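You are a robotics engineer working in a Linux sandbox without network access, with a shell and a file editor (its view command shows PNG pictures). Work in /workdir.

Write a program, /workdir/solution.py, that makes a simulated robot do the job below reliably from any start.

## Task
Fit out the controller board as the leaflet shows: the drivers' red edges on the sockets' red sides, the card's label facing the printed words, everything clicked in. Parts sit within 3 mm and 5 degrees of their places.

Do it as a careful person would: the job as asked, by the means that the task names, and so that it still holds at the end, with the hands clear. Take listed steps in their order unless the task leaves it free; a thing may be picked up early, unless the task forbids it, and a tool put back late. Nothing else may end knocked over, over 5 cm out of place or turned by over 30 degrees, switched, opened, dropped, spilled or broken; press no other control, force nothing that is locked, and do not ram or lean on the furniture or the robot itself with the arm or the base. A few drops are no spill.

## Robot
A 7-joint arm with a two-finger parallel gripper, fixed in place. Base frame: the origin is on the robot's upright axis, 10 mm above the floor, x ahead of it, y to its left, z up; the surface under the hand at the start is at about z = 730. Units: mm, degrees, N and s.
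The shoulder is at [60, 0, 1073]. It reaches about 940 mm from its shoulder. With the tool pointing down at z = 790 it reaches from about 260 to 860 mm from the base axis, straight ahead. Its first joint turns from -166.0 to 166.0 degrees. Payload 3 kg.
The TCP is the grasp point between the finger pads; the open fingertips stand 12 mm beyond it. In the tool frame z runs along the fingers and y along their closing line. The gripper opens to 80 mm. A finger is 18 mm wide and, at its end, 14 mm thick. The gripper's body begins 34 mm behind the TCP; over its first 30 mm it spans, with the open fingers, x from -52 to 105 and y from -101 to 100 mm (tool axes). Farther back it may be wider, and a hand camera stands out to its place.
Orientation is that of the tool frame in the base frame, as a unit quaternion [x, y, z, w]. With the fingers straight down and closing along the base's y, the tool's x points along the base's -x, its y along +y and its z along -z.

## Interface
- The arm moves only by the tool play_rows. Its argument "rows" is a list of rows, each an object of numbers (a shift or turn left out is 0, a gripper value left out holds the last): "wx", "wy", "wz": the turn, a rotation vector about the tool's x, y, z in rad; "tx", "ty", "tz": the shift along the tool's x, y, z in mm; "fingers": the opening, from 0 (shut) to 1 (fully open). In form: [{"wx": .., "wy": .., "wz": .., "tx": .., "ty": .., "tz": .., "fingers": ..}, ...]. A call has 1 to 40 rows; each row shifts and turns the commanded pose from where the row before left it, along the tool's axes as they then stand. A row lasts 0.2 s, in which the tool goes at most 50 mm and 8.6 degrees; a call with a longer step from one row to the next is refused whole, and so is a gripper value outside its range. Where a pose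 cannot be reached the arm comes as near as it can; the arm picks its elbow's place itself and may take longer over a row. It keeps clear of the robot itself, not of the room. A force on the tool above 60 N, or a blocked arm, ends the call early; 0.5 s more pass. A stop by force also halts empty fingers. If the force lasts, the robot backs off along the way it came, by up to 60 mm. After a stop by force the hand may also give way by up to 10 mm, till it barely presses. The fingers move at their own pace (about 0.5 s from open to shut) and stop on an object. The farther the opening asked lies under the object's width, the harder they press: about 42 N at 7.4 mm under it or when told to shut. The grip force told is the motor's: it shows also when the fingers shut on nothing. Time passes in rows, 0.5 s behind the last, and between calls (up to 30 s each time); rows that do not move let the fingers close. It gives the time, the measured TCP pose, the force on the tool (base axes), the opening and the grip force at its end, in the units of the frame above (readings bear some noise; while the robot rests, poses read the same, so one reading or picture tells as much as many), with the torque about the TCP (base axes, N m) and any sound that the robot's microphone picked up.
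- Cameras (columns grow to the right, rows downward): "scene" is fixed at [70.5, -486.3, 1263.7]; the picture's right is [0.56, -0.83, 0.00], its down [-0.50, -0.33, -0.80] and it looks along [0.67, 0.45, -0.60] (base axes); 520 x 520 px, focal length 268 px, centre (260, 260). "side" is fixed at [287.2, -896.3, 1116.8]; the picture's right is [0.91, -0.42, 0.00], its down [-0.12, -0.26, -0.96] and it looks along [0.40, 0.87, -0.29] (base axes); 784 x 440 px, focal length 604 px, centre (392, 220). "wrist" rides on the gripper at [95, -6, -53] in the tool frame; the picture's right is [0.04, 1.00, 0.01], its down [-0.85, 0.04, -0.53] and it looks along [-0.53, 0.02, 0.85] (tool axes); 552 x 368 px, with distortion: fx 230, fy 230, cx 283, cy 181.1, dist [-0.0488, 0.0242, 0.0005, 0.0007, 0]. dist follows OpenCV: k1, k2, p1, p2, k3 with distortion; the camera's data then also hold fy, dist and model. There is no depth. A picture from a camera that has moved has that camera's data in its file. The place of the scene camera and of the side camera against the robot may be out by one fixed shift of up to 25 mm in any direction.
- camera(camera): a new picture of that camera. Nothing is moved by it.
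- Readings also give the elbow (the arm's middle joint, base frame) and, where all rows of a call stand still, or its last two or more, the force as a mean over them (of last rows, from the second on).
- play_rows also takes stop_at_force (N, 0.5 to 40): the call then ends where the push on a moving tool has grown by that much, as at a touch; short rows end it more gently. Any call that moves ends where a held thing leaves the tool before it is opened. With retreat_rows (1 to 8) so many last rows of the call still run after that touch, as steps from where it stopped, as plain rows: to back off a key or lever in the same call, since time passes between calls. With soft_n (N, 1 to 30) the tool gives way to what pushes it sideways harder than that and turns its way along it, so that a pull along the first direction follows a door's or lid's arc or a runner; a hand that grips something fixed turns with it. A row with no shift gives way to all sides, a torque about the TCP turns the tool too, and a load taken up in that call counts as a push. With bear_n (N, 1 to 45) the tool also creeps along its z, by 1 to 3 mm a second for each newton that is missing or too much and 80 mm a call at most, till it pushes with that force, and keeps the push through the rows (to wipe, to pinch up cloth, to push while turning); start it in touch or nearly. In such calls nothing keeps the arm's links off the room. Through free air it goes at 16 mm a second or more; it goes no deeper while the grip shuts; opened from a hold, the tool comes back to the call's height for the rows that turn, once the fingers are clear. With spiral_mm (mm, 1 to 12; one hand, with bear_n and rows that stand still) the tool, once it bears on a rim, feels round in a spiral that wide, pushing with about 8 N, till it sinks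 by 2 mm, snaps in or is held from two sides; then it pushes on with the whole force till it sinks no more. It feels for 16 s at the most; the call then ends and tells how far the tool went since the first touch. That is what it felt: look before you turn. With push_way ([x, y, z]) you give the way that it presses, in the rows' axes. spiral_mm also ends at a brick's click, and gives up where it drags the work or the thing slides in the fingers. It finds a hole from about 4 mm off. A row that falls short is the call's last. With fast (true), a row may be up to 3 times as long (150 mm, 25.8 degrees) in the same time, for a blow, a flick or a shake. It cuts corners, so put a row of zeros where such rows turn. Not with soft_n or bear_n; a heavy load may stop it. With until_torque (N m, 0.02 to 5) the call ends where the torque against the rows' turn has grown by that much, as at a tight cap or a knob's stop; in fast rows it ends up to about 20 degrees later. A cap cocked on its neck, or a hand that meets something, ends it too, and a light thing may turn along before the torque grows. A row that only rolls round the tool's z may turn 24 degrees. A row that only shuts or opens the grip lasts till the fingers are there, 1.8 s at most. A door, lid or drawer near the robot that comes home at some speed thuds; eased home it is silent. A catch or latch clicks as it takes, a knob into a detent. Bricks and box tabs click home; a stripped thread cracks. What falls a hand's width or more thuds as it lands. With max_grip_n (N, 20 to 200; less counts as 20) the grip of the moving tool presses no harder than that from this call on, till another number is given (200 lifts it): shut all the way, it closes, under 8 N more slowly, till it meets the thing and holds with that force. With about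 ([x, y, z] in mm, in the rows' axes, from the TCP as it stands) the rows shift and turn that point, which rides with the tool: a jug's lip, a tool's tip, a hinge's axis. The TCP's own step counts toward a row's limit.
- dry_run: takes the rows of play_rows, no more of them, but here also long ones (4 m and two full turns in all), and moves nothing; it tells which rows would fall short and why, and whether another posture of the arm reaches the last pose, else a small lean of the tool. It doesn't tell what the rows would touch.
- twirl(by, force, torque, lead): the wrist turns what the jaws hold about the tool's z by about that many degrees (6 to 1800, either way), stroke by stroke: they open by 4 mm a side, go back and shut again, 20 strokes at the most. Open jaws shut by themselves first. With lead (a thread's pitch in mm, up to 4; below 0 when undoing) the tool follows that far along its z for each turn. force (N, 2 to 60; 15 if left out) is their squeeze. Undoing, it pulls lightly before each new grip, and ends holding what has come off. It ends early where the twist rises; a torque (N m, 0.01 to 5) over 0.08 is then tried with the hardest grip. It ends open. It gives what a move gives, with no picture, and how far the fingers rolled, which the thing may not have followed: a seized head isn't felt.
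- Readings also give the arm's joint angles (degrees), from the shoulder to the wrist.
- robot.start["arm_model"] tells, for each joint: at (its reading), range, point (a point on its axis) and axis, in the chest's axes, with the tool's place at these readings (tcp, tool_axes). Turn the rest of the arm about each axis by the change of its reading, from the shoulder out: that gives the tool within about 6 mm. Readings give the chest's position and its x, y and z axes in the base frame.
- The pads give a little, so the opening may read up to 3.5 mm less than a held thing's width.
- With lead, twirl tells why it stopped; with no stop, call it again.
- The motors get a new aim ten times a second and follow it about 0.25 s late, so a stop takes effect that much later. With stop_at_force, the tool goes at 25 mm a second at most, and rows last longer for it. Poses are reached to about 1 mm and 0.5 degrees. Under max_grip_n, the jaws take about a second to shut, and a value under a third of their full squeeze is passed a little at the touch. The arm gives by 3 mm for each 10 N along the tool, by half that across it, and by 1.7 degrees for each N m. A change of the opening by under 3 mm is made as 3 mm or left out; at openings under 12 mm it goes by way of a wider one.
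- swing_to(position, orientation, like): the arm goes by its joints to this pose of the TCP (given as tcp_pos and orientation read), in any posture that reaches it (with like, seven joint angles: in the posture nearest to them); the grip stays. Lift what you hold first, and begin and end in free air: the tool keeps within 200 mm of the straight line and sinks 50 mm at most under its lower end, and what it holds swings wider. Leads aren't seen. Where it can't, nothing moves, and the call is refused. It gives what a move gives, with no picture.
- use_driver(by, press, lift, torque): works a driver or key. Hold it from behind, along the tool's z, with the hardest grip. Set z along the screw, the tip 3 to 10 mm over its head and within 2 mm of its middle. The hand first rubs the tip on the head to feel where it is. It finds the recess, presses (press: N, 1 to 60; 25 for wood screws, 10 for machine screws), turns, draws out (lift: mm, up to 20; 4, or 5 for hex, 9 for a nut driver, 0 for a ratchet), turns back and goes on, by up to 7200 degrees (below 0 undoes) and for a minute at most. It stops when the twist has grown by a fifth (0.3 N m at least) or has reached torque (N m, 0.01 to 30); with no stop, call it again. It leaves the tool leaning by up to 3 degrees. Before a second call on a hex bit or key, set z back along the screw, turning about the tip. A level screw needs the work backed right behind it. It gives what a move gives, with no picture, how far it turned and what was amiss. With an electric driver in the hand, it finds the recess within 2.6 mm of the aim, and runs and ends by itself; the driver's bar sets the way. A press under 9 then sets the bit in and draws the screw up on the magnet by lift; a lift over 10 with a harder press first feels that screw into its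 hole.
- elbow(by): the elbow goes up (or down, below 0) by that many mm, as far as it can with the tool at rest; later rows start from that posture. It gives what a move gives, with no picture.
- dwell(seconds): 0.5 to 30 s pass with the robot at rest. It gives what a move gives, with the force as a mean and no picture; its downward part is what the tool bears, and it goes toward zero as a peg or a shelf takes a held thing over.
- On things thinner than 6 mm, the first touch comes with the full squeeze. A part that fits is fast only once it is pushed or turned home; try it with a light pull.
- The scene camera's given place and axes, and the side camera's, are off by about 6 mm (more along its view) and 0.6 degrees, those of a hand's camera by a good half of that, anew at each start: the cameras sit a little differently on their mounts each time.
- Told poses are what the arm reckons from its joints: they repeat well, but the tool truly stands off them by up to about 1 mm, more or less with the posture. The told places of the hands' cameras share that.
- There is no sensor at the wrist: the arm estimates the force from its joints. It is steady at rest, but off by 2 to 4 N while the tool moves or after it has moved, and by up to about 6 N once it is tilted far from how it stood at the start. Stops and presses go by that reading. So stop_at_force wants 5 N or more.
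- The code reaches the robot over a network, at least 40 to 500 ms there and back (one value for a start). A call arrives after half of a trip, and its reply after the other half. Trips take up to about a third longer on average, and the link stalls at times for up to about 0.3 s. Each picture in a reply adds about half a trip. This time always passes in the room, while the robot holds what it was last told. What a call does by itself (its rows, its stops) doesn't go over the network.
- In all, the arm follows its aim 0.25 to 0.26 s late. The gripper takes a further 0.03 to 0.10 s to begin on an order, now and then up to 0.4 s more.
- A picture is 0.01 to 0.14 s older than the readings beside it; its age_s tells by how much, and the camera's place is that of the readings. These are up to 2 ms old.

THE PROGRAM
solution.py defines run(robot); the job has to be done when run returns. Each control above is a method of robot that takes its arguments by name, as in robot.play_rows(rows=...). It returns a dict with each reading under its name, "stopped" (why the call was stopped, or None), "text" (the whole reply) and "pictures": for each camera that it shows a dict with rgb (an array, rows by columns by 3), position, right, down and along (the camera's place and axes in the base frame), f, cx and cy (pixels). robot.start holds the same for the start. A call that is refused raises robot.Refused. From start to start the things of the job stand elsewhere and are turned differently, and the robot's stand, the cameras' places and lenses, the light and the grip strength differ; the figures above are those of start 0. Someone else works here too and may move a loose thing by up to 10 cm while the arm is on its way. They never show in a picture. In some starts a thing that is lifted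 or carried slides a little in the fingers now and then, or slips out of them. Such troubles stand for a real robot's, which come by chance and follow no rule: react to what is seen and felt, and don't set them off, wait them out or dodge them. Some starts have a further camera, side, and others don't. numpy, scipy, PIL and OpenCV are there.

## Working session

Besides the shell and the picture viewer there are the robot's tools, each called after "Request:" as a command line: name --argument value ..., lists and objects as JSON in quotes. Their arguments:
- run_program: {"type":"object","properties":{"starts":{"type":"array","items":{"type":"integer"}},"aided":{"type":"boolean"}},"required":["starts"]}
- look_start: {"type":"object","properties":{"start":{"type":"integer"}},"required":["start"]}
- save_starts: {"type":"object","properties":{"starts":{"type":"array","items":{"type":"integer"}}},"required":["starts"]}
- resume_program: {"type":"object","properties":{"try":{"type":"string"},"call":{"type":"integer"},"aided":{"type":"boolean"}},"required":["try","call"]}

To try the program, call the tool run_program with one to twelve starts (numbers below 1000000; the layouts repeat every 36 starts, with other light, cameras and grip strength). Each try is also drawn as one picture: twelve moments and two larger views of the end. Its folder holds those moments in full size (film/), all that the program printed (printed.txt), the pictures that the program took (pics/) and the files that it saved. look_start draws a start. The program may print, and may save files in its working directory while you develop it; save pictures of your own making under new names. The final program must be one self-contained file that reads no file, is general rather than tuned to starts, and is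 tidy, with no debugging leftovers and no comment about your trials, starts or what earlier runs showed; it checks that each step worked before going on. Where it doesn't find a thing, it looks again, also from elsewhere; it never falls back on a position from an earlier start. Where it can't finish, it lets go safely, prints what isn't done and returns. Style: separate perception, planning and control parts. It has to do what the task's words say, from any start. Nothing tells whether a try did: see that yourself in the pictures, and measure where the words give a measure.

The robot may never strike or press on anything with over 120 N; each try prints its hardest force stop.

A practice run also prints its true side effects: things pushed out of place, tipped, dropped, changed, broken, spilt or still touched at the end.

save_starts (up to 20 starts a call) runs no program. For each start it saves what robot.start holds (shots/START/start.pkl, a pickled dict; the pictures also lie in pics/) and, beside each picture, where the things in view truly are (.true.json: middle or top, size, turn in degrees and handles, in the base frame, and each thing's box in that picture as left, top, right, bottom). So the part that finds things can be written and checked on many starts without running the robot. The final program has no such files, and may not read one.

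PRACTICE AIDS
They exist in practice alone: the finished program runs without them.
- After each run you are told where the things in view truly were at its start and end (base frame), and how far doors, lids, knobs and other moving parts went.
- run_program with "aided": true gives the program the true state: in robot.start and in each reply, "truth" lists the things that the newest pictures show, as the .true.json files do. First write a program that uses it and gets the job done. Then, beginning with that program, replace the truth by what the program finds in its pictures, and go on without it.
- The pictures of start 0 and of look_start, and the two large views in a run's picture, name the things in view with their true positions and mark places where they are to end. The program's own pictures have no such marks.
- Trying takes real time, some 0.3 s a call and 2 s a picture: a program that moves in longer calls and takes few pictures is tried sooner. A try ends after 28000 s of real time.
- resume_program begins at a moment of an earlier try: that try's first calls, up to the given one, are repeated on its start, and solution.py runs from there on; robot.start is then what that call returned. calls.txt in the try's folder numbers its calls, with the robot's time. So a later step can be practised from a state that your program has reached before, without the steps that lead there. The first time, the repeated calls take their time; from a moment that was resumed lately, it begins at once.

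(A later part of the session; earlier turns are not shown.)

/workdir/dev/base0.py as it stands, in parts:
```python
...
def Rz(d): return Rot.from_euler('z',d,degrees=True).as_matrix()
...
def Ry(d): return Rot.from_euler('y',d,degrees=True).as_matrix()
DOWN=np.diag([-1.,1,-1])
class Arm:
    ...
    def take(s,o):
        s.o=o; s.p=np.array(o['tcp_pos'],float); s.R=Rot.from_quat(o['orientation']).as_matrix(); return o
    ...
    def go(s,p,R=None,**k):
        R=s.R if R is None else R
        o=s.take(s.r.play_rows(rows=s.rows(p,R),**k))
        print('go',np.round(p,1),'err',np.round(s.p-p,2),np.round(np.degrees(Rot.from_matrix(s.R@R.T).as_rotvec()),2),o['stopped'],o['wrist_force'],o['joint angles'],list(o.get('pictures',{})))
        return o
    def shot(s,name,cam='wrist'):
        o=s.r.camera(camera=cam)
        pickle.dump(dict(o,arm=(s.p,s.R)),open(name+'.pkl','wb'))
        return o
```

View /workdir/runs/004_start0/film.png

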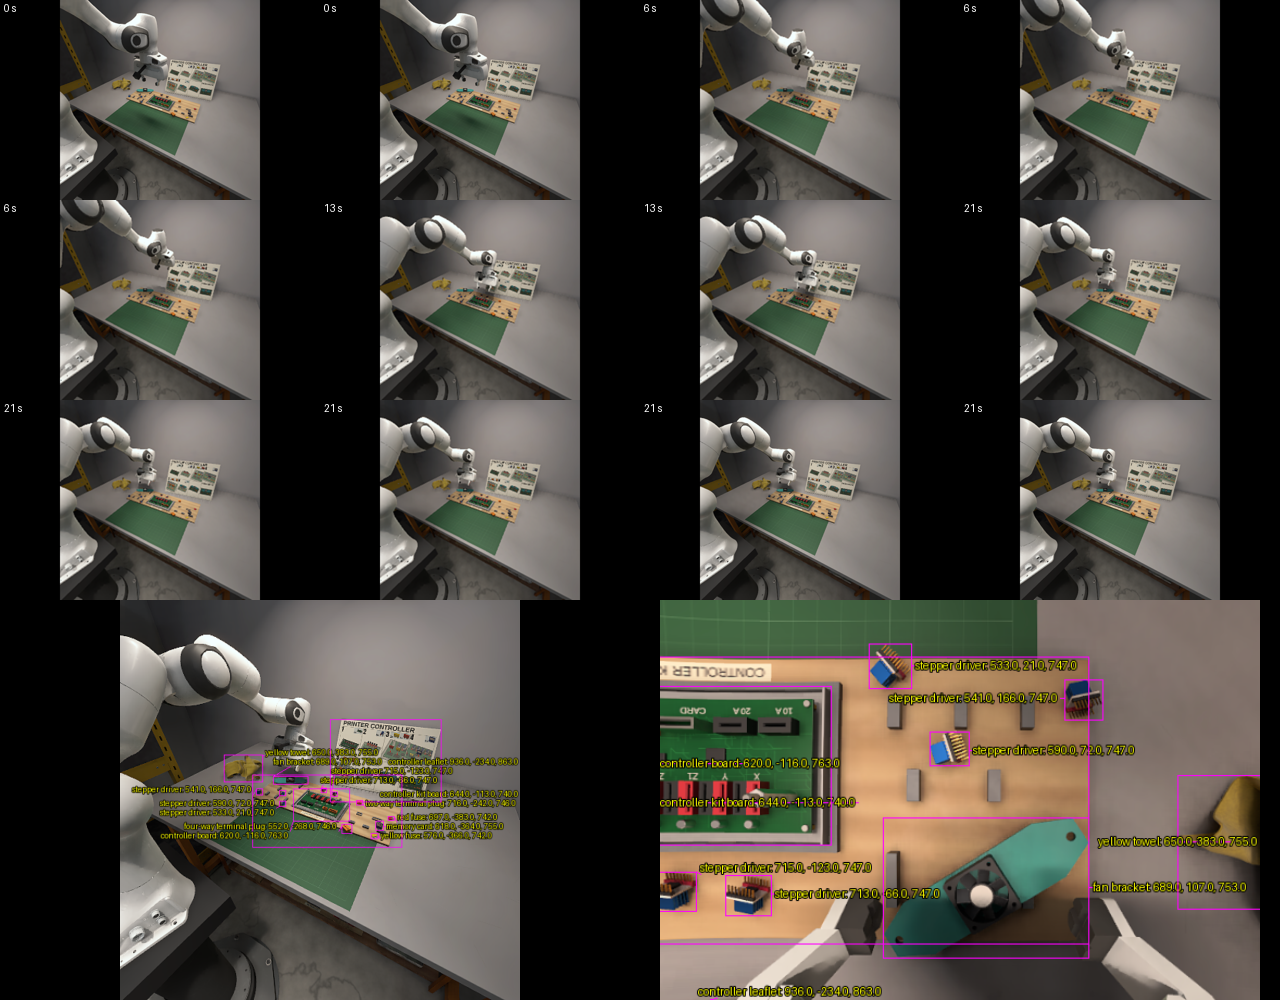

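```bash
cd /workdir; cat > dev/mont.py <<'E'
import sys,cv2,numpy as np,pickle
def load(f):
    if f.endswith('.pkl'):
        d=pickle.load(open(f,'rb')); d=d['pictures'] if 'pictures' in d else {'w':d}
        return list(d.values())[0]['rgb'][:,:,::-1].copy()
    return cv2.imread(f)
def mont(ims,cols,out):
    h=max(i.shape[0] for i in ims); w=max(i.shape[1] for i in ims)
    rows=-(-len(ims)//cols); M=np.zeros((rows*h,cols*w,3),np.uint8)
    for k,i in enumerate(ims): M[k//cols*h:k//cols*h+i.shape[0],k%cols*w:k%cols*w+i.shape[1]]=i
    cv2.imwrite(out,M)
if __name__=='__main__':
    out,cols,sc,rot=sys.argv[1],int(sys.argv[2]),float(sys.argv[3]),int(sys.argv[4])
    ims=[]
    for f in sys.argv[5:]:
        c=None
        if ':' in f: f,c=f.split(':'); c=list(map(int,c.split(',')))
        i=load(f)
        if c: i=i[c[1]:c[3],c[0]:c[2]]
        if rot: i=i[::-1,::-1]
        ims.append(cv2.resize(i,None,fx=sc,fy=sc,interpolation=cv2.INTER_CUBIC if sc>1 else cv2.INTER_AREA))
    mont(ims,cols,out)
E
R=runs/004_start0; python3 dev/mont.py /tmp/a.png 2 1.6 1 $R/leaf0.pkl $R/leaf1.pkl $R/leaf3.pkl $R/leaf4.pkl;  python3 dev/mont.py /tmp/b.png 2 1.7 1 $R/board0.pkl $R/board1.pkl $R/left.pkl $R/right.pkl
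```

```text
(no output)
```

View /tmp/a.png

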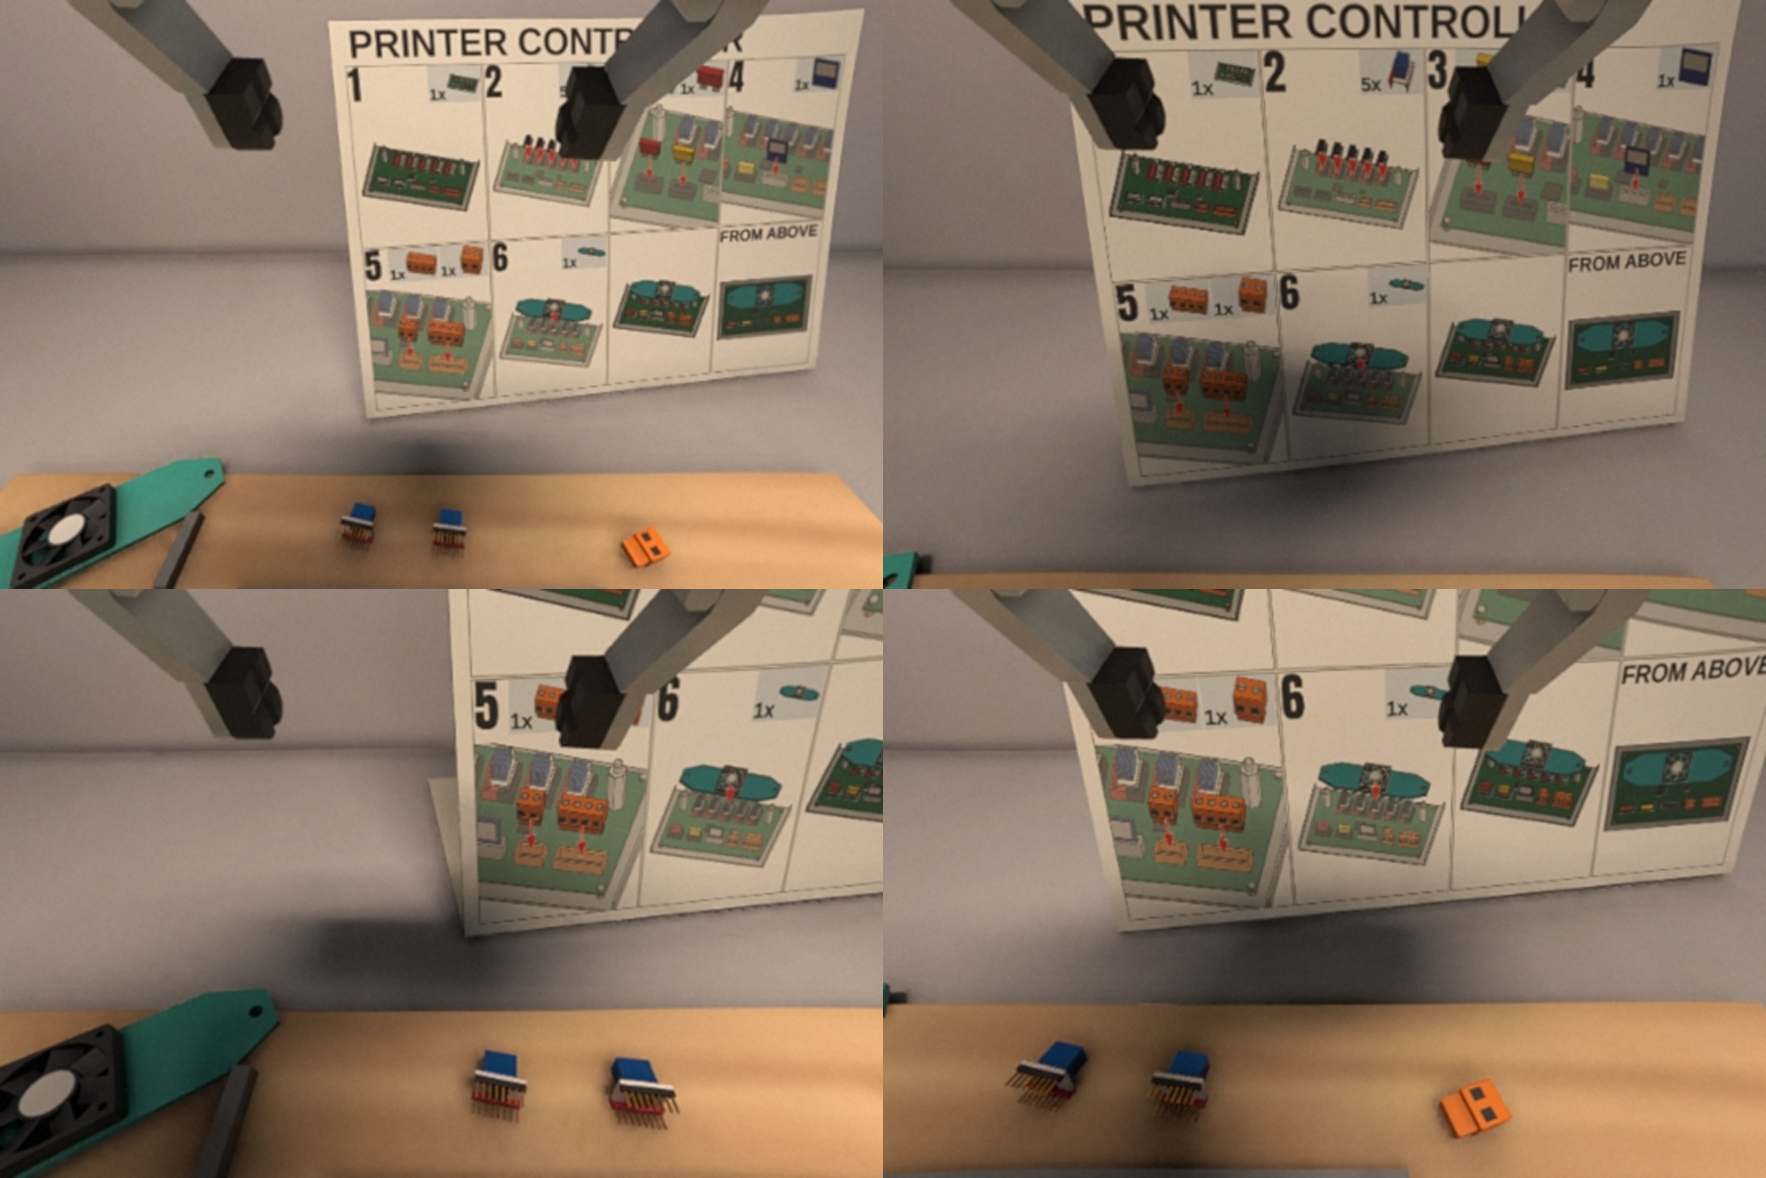

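View /tmp/b.png

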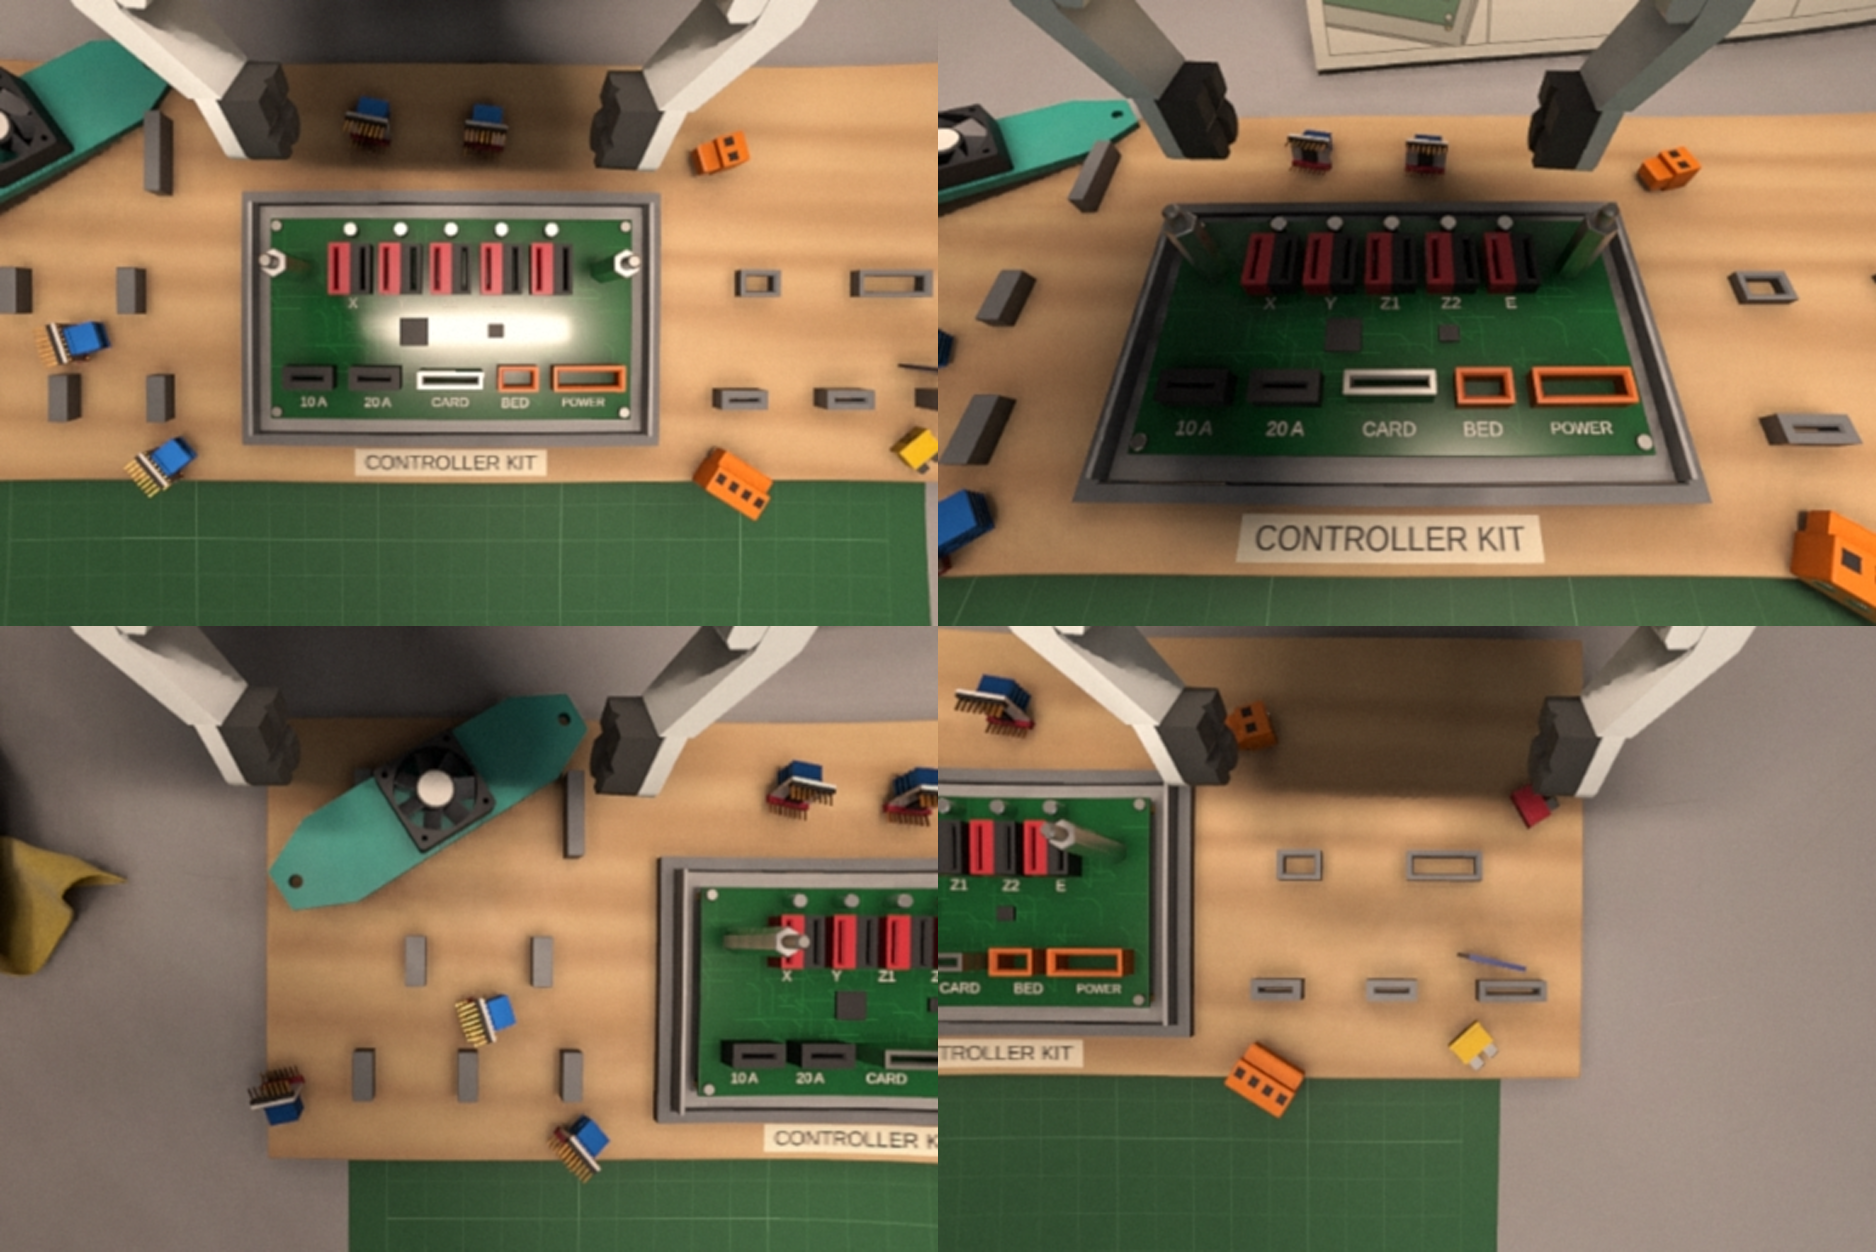

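```bash
cd /workdir; python3 dev/mont.py /tmp/a.png 3 0.8 0 $(for i in 2 3 4 5 6 7 8 9 10 11 12 13; do echo shots/$i/pics/000_side.png; done); python3 dev/mont.py /tmp/b.png 4 0.85 1 $(for i in 2 3 4 7 9 10 12 14 15 16 17 21 24 25 26 27; do echo shots/$i/pics/000_wrist.png; done)
```

```text
(no output)
```

View /tmp/a.png

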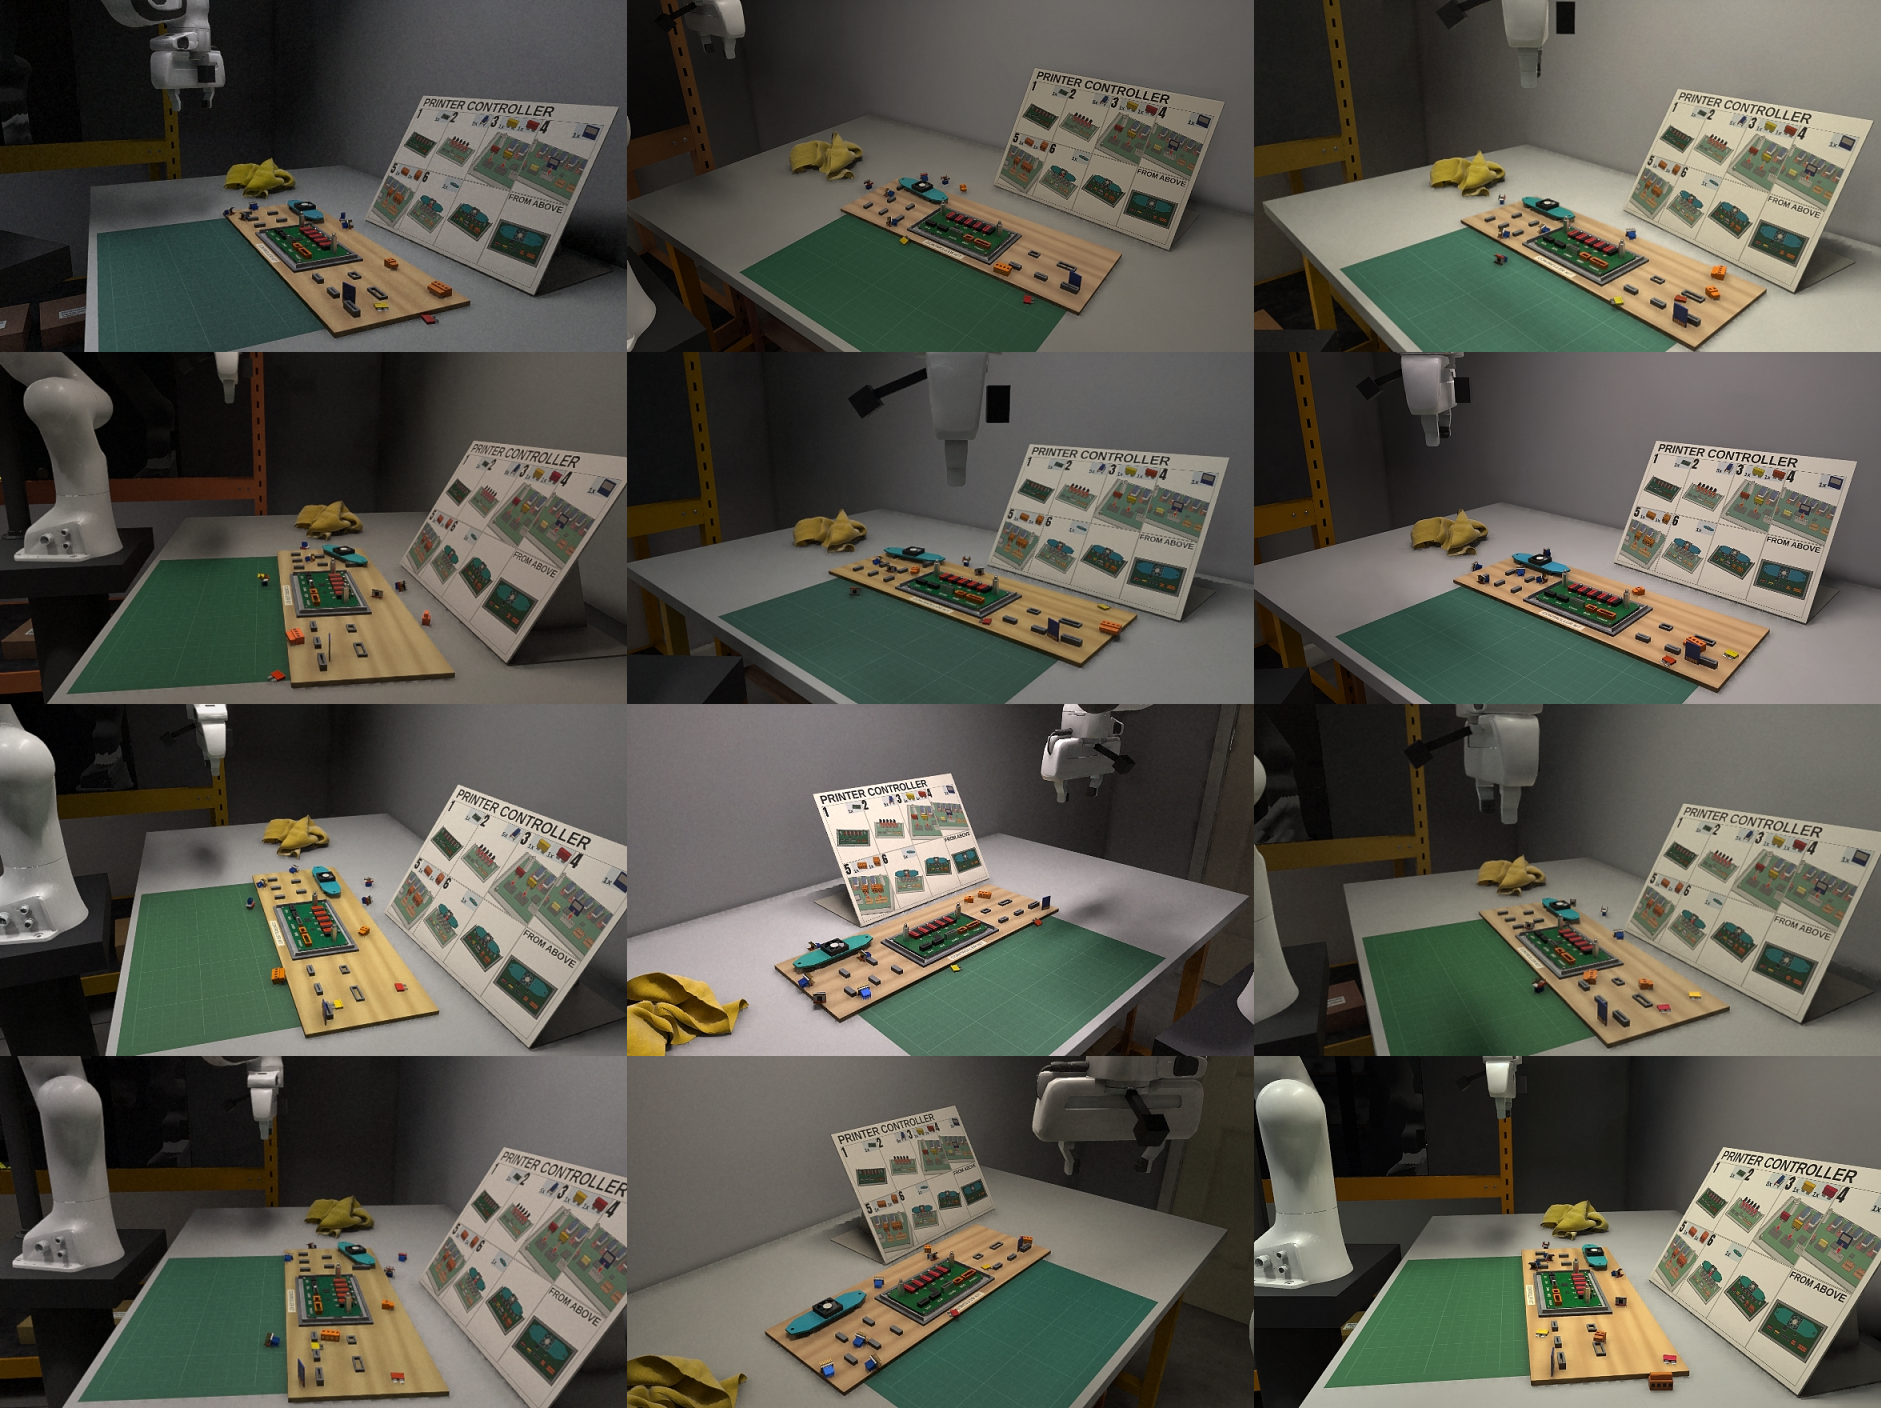

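View /tmp/b.png

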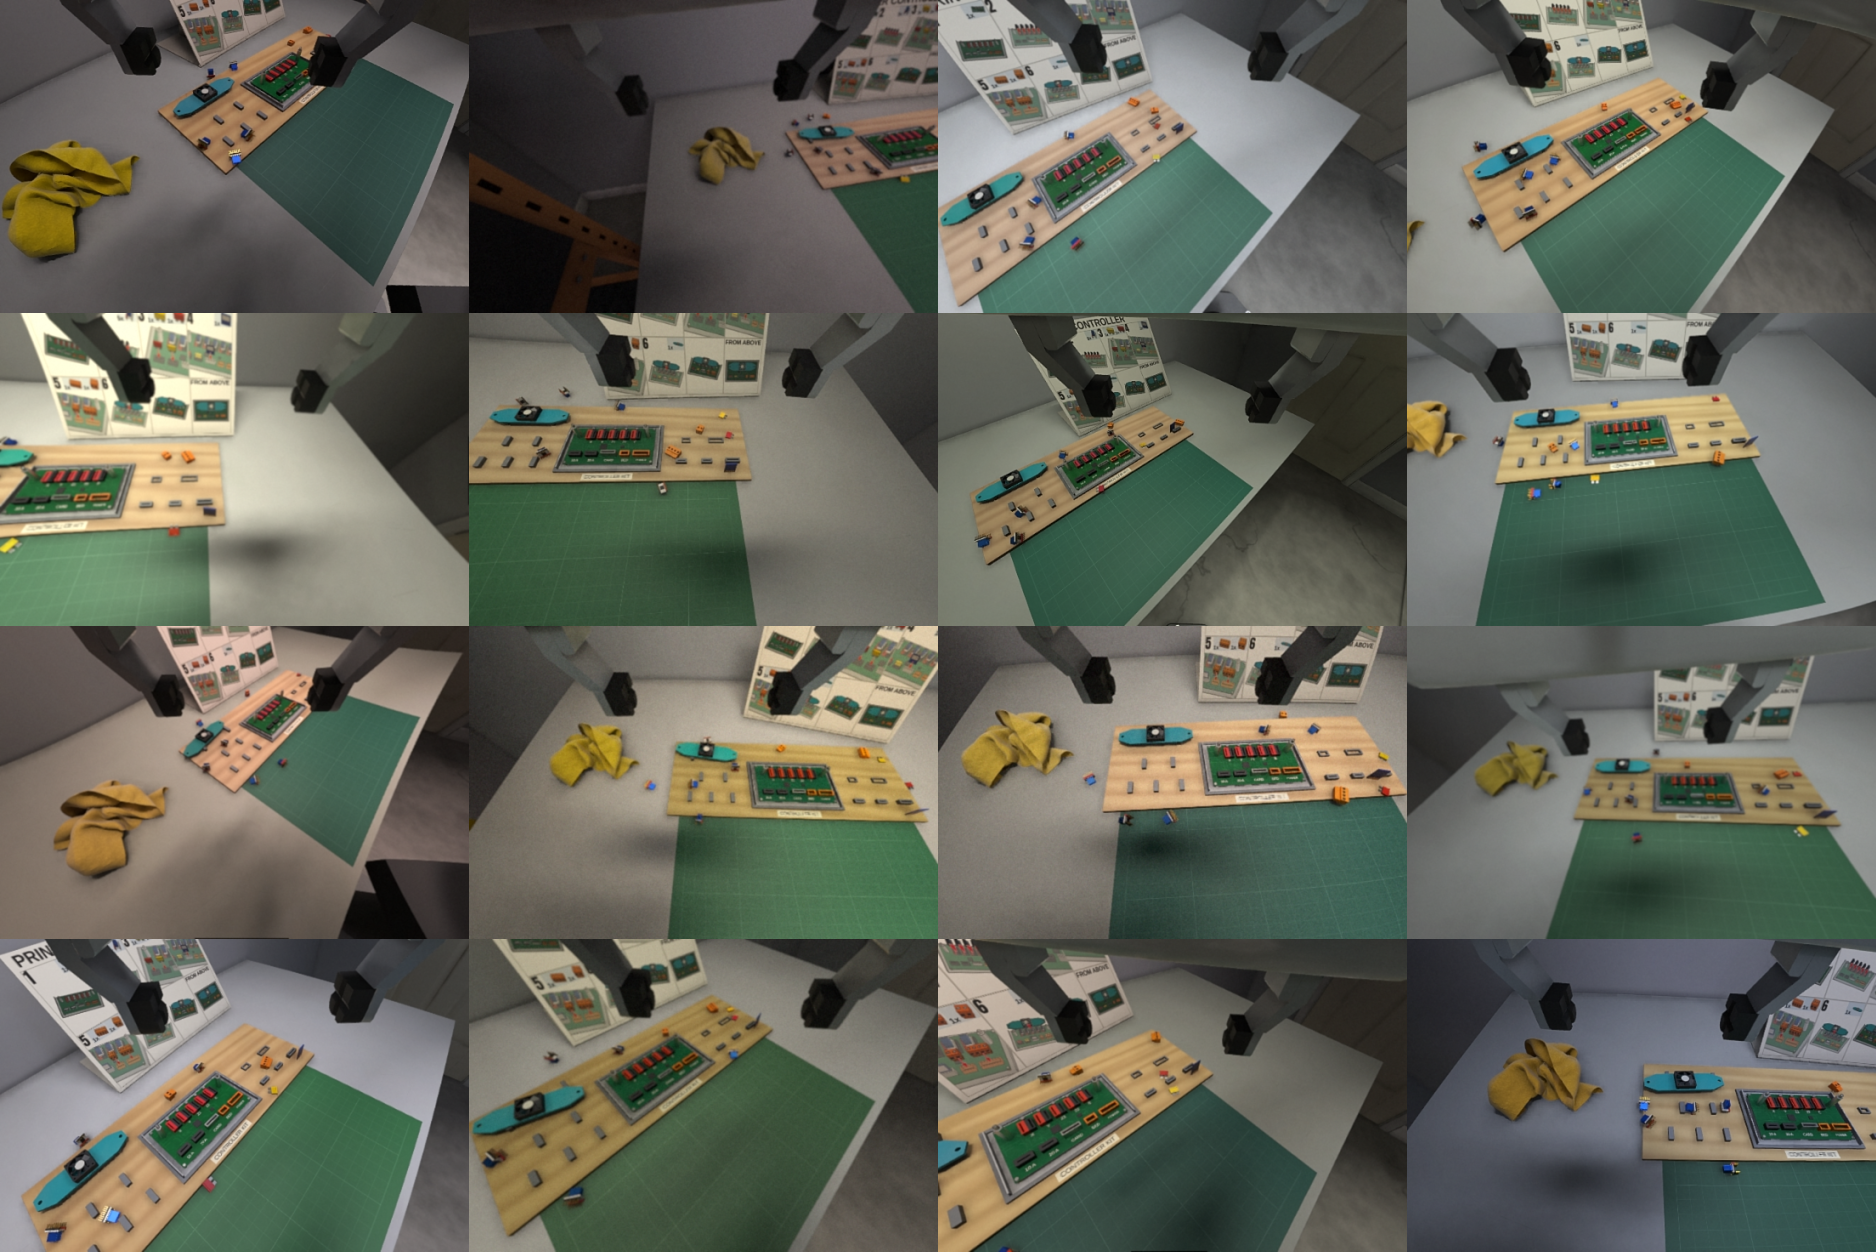

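```bash
cd /workdir; cat > /tmp/a.py <<'E'
import json,glob,pickle,numpy as np
from scipy.spatial.transform import Rotation as Rot
np.set_printoptions(precision=2,suppress=True,linewidth=200)
import cv2
img=np.full((700,1600,3),255,np.uint8)
def P(q): return (int(800+2*q[0]),int(400-2*q[1]))
for s in range(40):
    th={}
    for f in glob.glob(f'shots/{s}/pics/*.true.json'):
        for t in json.load(open(f))['things']:
            th[(t['name'],tuple(t['centre']))]=t
    d=pickle.load(open(f'shots/{s}/start.pkl','rb'))
    R=Rot.from_quat(d['orientation']).as_matrix(); w=d['pictures']['wrist']
    parts=[t for t in th.values() if 'contr' not in t['name'] and 'towel' not in t['name']]
    r=[np.hypot(t['centre'][0]-60,t['centre'][1]) for t in parts]
    print(s,np.round(R.T@(w['position']-d['tcp_pos'])),R.T@w['along'],R.T@w['right'],round(w['f']),w['dist'][:2],'reach',round(min(r)),round(max(r)),d['chest position'][2],d['arm_model']['point'][0],min(t['foot_top_z'][0] for t in parts))
    cb=[t for t in th.values() if t['name']=='controller board']
    if cb:
        c=cb[0]; B=Rot.from_euler('z',c['yaw'],degrees=True).as_matrix(); k=c['size'][0]/199
        for t in th.values():
            q=B.T@(np.array(t['centre'])-c['centre'])/k
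            col={'step':(255,0,0),'red ':(0,0,255),'yell':(0,200,200),'memo':(100,0,100),'two-':(0,128,255),'four':(0,90,180),'fan ':(128,128,0)}.get(t['name'][:4],(0,0,0))
            cv2.circle(img,P(q),5,col,-1)
            if t.get('tilt') not in (104,90,88): cv2.putText(img,str(t.get('tilt')),P(q+[3,0,0]),0,0.4,col)
cv2.rectangle(img,P([-100,-57]),P([100,57]),(0,128,0));cv2.rectangle(img,P([-298,-85]),P([298,134]),(0,128,128))
cv2.imwrite('/tmp/a.png',img)
E
python3 /tmp/a.py
```

```text
0 [ 95.  -6. -52.] [-0.53  0.02  0.85] [0.05 1.   0.01] 230 [-0.05  0.02] reach 473 743 1073.0 [60.0, 0.0, 0.0] 736.0
1 [ 93.  -2. -50.] [-0.55  0.06  0.83] [-0.05  0.99 -0.1 ] 238 [-0.   -0.02] reach 554 835 1072.9 [60.0, 0.0, 0.0] 734.0
2 [ 93.  -3. -50.] [-0.53  0.04  0.84] [0.09 1.   0.01] 228 [-0.07  0.01] reach 556 827 1073.0 [60.0, 0.0, 0.0] 744.0
3 [ 92.   1. -51.] [-0.63  0.02  0.78] [-0.06  1.   -0.07] 194 [ 0.01 -0.01] reach 513 762 1073.0 [60.0, 0.0, 0.0] 741.0
4 [ 87.   0. -48.] [-0.5  -0.    0.86] [0.04 1.   0.03] 216 [ 0.   -0.01] reach 514 767 1072.9 [60.0, 0.0, 0.0] 740.0
5 [ 89.   2. -49.] [-0.59  0.01  0.81] [-0.01  1.   -0.02] 190 [-0.03  0.01] reach 460 805 1073.1 [60.0, 0.0, 0.0] 731.0
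6 [ 93.   4. -50.] [-0.55 -0.02  0.84] [-0.09  1.   -0.04] 196 [-0.06  0.02] reach 509 781 1072.9 [60.0, 0.0, 0.0] 736.0
7 [ 88.  -6. -48.] [-0.61 -0.06  0.79] [0.04 0.99 0.11] 237 [-0.02 -0.01] reach 596 807 1073.0 [60.0, 0.0, 0.0] 731.0
8 [ 89.   5. -49.] [-0.5  -0.06  0.86] [0.02 1.   0.08] 260 [-0.06  0.01] reach 412 731 1073.0 [60.0, 0.0, 0.0] 736.0
9 [ 92.   4. -47.] [-0.63 -0.04  0.78] [0.01 1.   0.06] 210 [-0.05  0.03] reach 458 814 1073.0 [60.0, 0.0, 0.0] 742.0
10 [ 92.   5. -48.] [-0.54 -0.06  0.84] [-0.    1.    0.07] 233 [-0.03  0.02] reach 446 710 1073.1 [60.0, 0.0, 0.0] 732.0
11 [ 85.  -2. -46.] [-0.61 -0.01  0.79] [-0.07  1.   -0.04] 204 [-0.05  0.01] reach 447 773 1072.9 [60.0, 0.0, 0.0] 730.0
12 [ 88.   1. -48.] [-0.61 -0.02  0.79] [0.01 1.   0.03] 202 [-0.05  0.01] reach 540 791 1073.2 [60.0, 0.0, 0.0] 751.0
13 [ 86.  -1. -50.] [-0.61  0.05  0.79] [ 0.07  1.   -0.  ] 230 [-0.   -0.01] reach 460 772 1073.0 [60.0, 0.0, 0.0] 738.0
14 [ 89.  -3. -50.] [-0.52 -0.06  0.86] [-0.11  0.99 -0.  ] 231 [ 0.   -0.01] reach 530 736 1073.2 [60.0, 0.0, 0.0] 741.0
15 [ 88.  -0. -51.] [-0.52  0.03  0.85] [-0.    1.   -0.03] 186 [-0.03  0.03] reach 494 793 1072.8 [60.0, 0.0, 0.0] 744.0
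16 [ 87.   2. -51.] [-0.51 -0.01  0.86] [-0.  1.  0.] 206 [-0.04  0.01] reach 451 796 1072.8 [60.0, 0.0, 0.0] 736.0
17 [ 91.   1. -50.] [-0.51  0.02  0.86] [ 0.02  1.   -0.01] 229 [-0.01 -0.01] reach 447 756 1073.0 [60.0, 0.0, 0.0] 738.0
18 [ 94.  -1. -52.] [-0.5   0.07  0.86] [ 0.02  1.   -0.06] 245 [-0.02 -0.01] reach 525 799 1073.0 [60.0, 0.0, 0.0] 742.0
19 [ 91.   1. -52.] [-0.56  0.05  0.83] [ 0.08  1.   -0.01] 223 [-0.06  0.01] reach 483 786 1072.9 [60.0, 0.0, 0.0] 744.0
20 [ 85.  -6. -50.] [-0.5  -0.03  0.87] [-0.1   0.99 -0.02] 196 [-0.02  0.01] reach 447 771 1073.0 [60.0, 0.0, 0.0] 743.0
21 [ 94.   4. -52.] [-0.62  0.01  0.78] [-0.05  1.   -0.06] 199 [-0.01  0.01] reach 457 839 1073.0 [60.0, 0.0, 0.0] 738.0
22 [ 93.  -4. -49.] [-0.51  0.03  0.86] [ 0.04  1.   -0.01] 247 [-0.06  0.02] reach 457 768 1072.9 [60.0, 0.0, 0.0] 730.0
23 [ 90.   6. -49.] [-0.53  0.01  0.85] [-0.06  1.   -0.05] 236 [-0.02  0.  ] reach 475 719 1073.1 [60.0, 0.0, 0.0] 732.0
24 [ 86.   6. -48.] [-0.63  0.01  0.78] [-0.04  1.   -0.04] 250 [-0.07  0.01] reach 539 775 1072.8 [60.0, 0.0, 0.0] 737.0
25 [ 89.   4. -49.] [-0.57  0.03  0.82] [0.07 1.   0.02] 230 [0.01 0.  ] reach 502 792 1073.2 [60.0, 0.0, 0.0] 744.0
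26 [ 88.  -2. -50.] [-0.62 -0.06  0.78] [0.01 1.   0.09] 221 [0.01 0.  ] reach 485 810 1073.0 [60.0, 0.0, 0.0] 743.0
27 [ 92.   1. -52.] [-0.59 -0.    0.81] [0.04 1.   0.04] 239 [-0.04  0.  ] reach 457 834 1073.1 [60.0, 0.0, 0.0] 740.0
28 [ 90.  -6. -46.] [-0.55 -0.01  0.84] [-0.03  1.   -0.01] 223 [-0.    0.01] reach 498 770 1073.0 [60.0, 0.0, 0.0] 733.0
29 [ 92.  -5. -49.] [-0.62  0.01  0.78] [-0.03  1.   -0.04] 228 [ 0.01 -0.01] reach 466 833 1073.0 [60.0, 0.0, 0.0] 734.0
30 [ 90.   1. -48.] [-0.59 -0.05  0.8 ] [0.05 0.99 0.1 ] 232 [-0.01 -0.  ] reach 547 846 1073.0 [60.0, 0.0, 0.0] 735.0
31 [ 95.  -1. -52.] [-0.49 -0.05  0.87] [-0.07  1.    0.02] 243 [-0.06  0.01] reach 425 687 1073.0 [60.0, 0.0, 0.0] 738.0
32 [ 93.  -6. -51.] [-0.52  0.04  0.85] [-0.01  1.   -0.05] 248 [-0.06  0.01] reach 491 753 1073.0 [60.0, 0.0, 0.0] 733.0
33 [ 88.  -1. -48.] [-0.54  0.04  0.84] [0.09 1.   0.01] 230 [-0.   -0.01] reach 424 802 1073.0 [60.0, 0.0, 0.0] 741.0
34 [ 90.  -3. -50.] [-0.53  0.01  0.85] [0.06 1.   0.03] 218 [-0.02  0.01] reach 424 793 1073.1 [60.0, 0.0, 0.0] 744.0
35 [ 93.  -7. -48.] [-0.54  0.01  0.84] [0.06 1.   0.03] 216 [ 0.01 -0.01] reach 456 773 1073.0 [60.0, 0.0, 0.0] 743.0
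36 [ 92.  -5. -48.] [-0.53  0.06  0.85] [ 0.09  1.   -0.01] 226 [-0.03  0.  ] reach 473 745 1073.1 [60.0, 0.0, 0.0] 736.0
37 [ 88.   1. -51.] [-0.55  0.06  0.83] [ 0.05  1.   -0.04] 223 [-0.02  0.  ] reach 567 828 1072.8 [60.0, 0.0, 0.0] 734.0
38 [ 89.  -0. -52.] [-0.61 -0.04  0.79] [0.03 1.   0.07] 211 [-0.06  0.02] reach 556 827 1072.9 [60.0, 0.0, 0.0] 742.0
39 [ 92.   6. -48.] [-0.56  0.04  0.83] [ 0.05  1.   -0.02] 221 [-0.05  0.02] reach 497 763 1073.0 [60.0, 0.0, 0.0] 741.0
```

View /tmp/a.png

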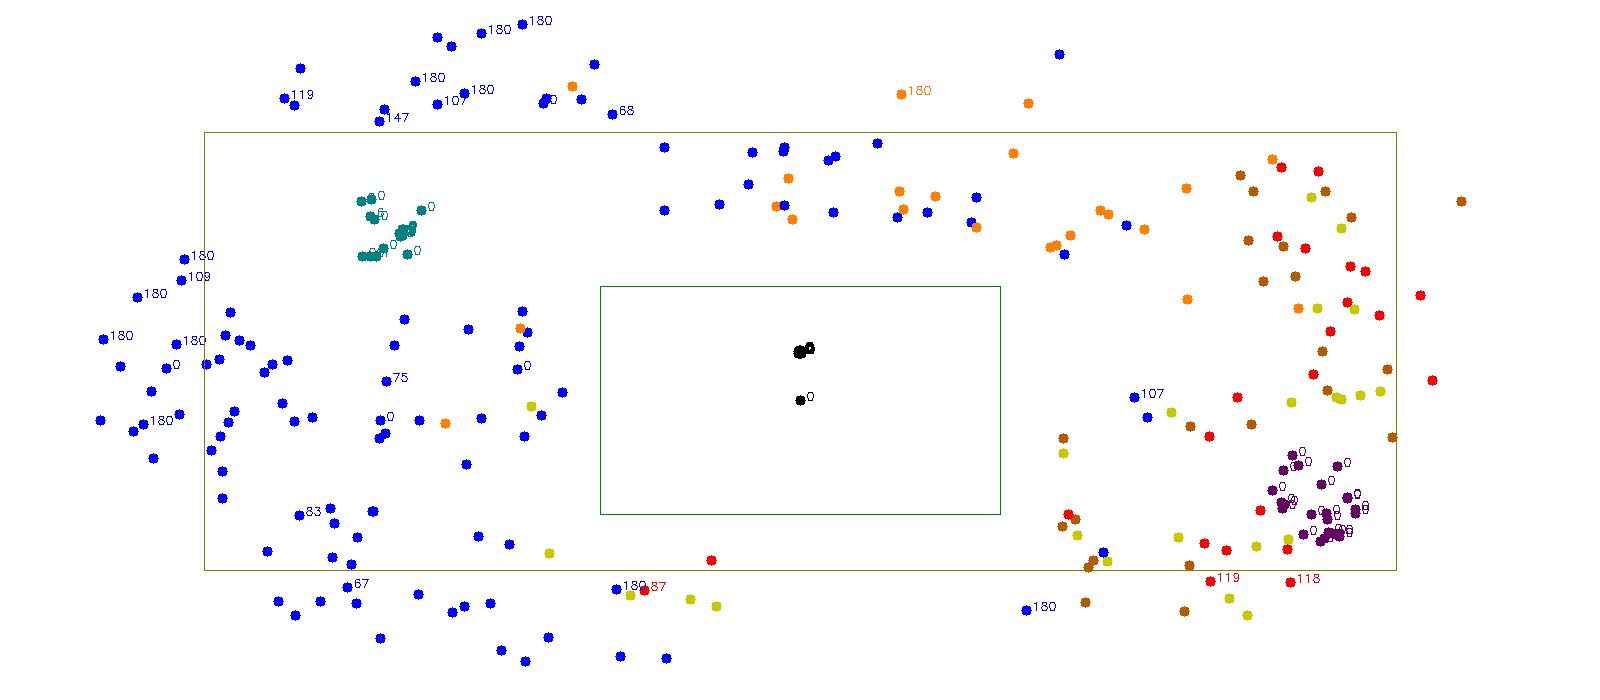

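```bash
cd /workdir; cat >> dev/base0.py <<'E'
def viewer(a,robot):
    w=robot.start['pictures']['wrist']
    cp=a.R.T@(w['position']-a.p); cR=a.R.T@np.array([w['right'],w['down'],w['along']]).T
    def view(target,yaw,pitch,dist,name,go=True):
        h=np.array([np.cos(np.radians(yaw)),np.sin(np.radians(yaw)),0])
        dirn=h*np.sin(np.radians(pitch))+np.array([0,0,-1])*np.cos(np.radians(pitch))
        right=np.cross([0,0,1],h); down=np.cross(dirn,right)
        R=Rot.from_matrix(np.array([right,down,dirn]).T@cR.T).as_matrix()
        p=np.array(target)-dirn*dist-R@cp
        a.go(p,R); a.shot(name)
    return view
E
cat dev/base0.py > solution.py; cat >> solution.py <<'E'
def run(robot):
    a=Arm(robot); view=viewer(a,robot)
    t0=time.time()
    s=robot.start['pictures']['side']
    p=s['position']+s['along']*330+[0,0,-20]
    # tool y along the camera's view
    y=s['along']; z=s['down']; x=np.cross(y,z)
    R=Rot.from_matrix(np.array([x,y,z]).T).as_matrix()
    a.go(p+z*60,R); a.shot('g_side','side')
    R2=R@Rz(-90)
    a.go(p+z*60,R2); a.shot('g_front','side')
    a.take(robot.play_rows(rows=[dict(fingers=0.25)])); a.shot('g_front2','side'); a.shot('w25')
    p=s['position']+s['along']*170
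    a.go(p,R2); a.shot('g_front3','side')
    a.go(p,R); a.shot('g_side3','side')
    a.go([430,-130,900],DOWN)
    print('time',time.time()-t0)
    for tilt in [0,20,30,35,40,50,60,-30,-45,-55,-60,-70,-80]:
        R=Rz(-90)@DOWN@Ry(-tilt)
        a.go([420,-140,870],R)
        h=max(12*np.cos(np.radians(tilt))+9*abs(np.sin(np.radians(tilt))), -34*np.cos(np.radians(tilt))+(118 if tilt>0 else 65)*abs(np.sin(np.radians(tilt))))
        a.go([420,-140,735+h],R)
        o=a.go([420,-140,725],R,stop_at_force=6)
        print('TILT',tilt,'z',a.p[2],o['wrist_force'],o['wrist_torque'])
        if tilt==0: print(o['text'])
        a.go([420,-140,870],R)
    print('time',time.time()-t0)
E
```

```text
(no output)
```

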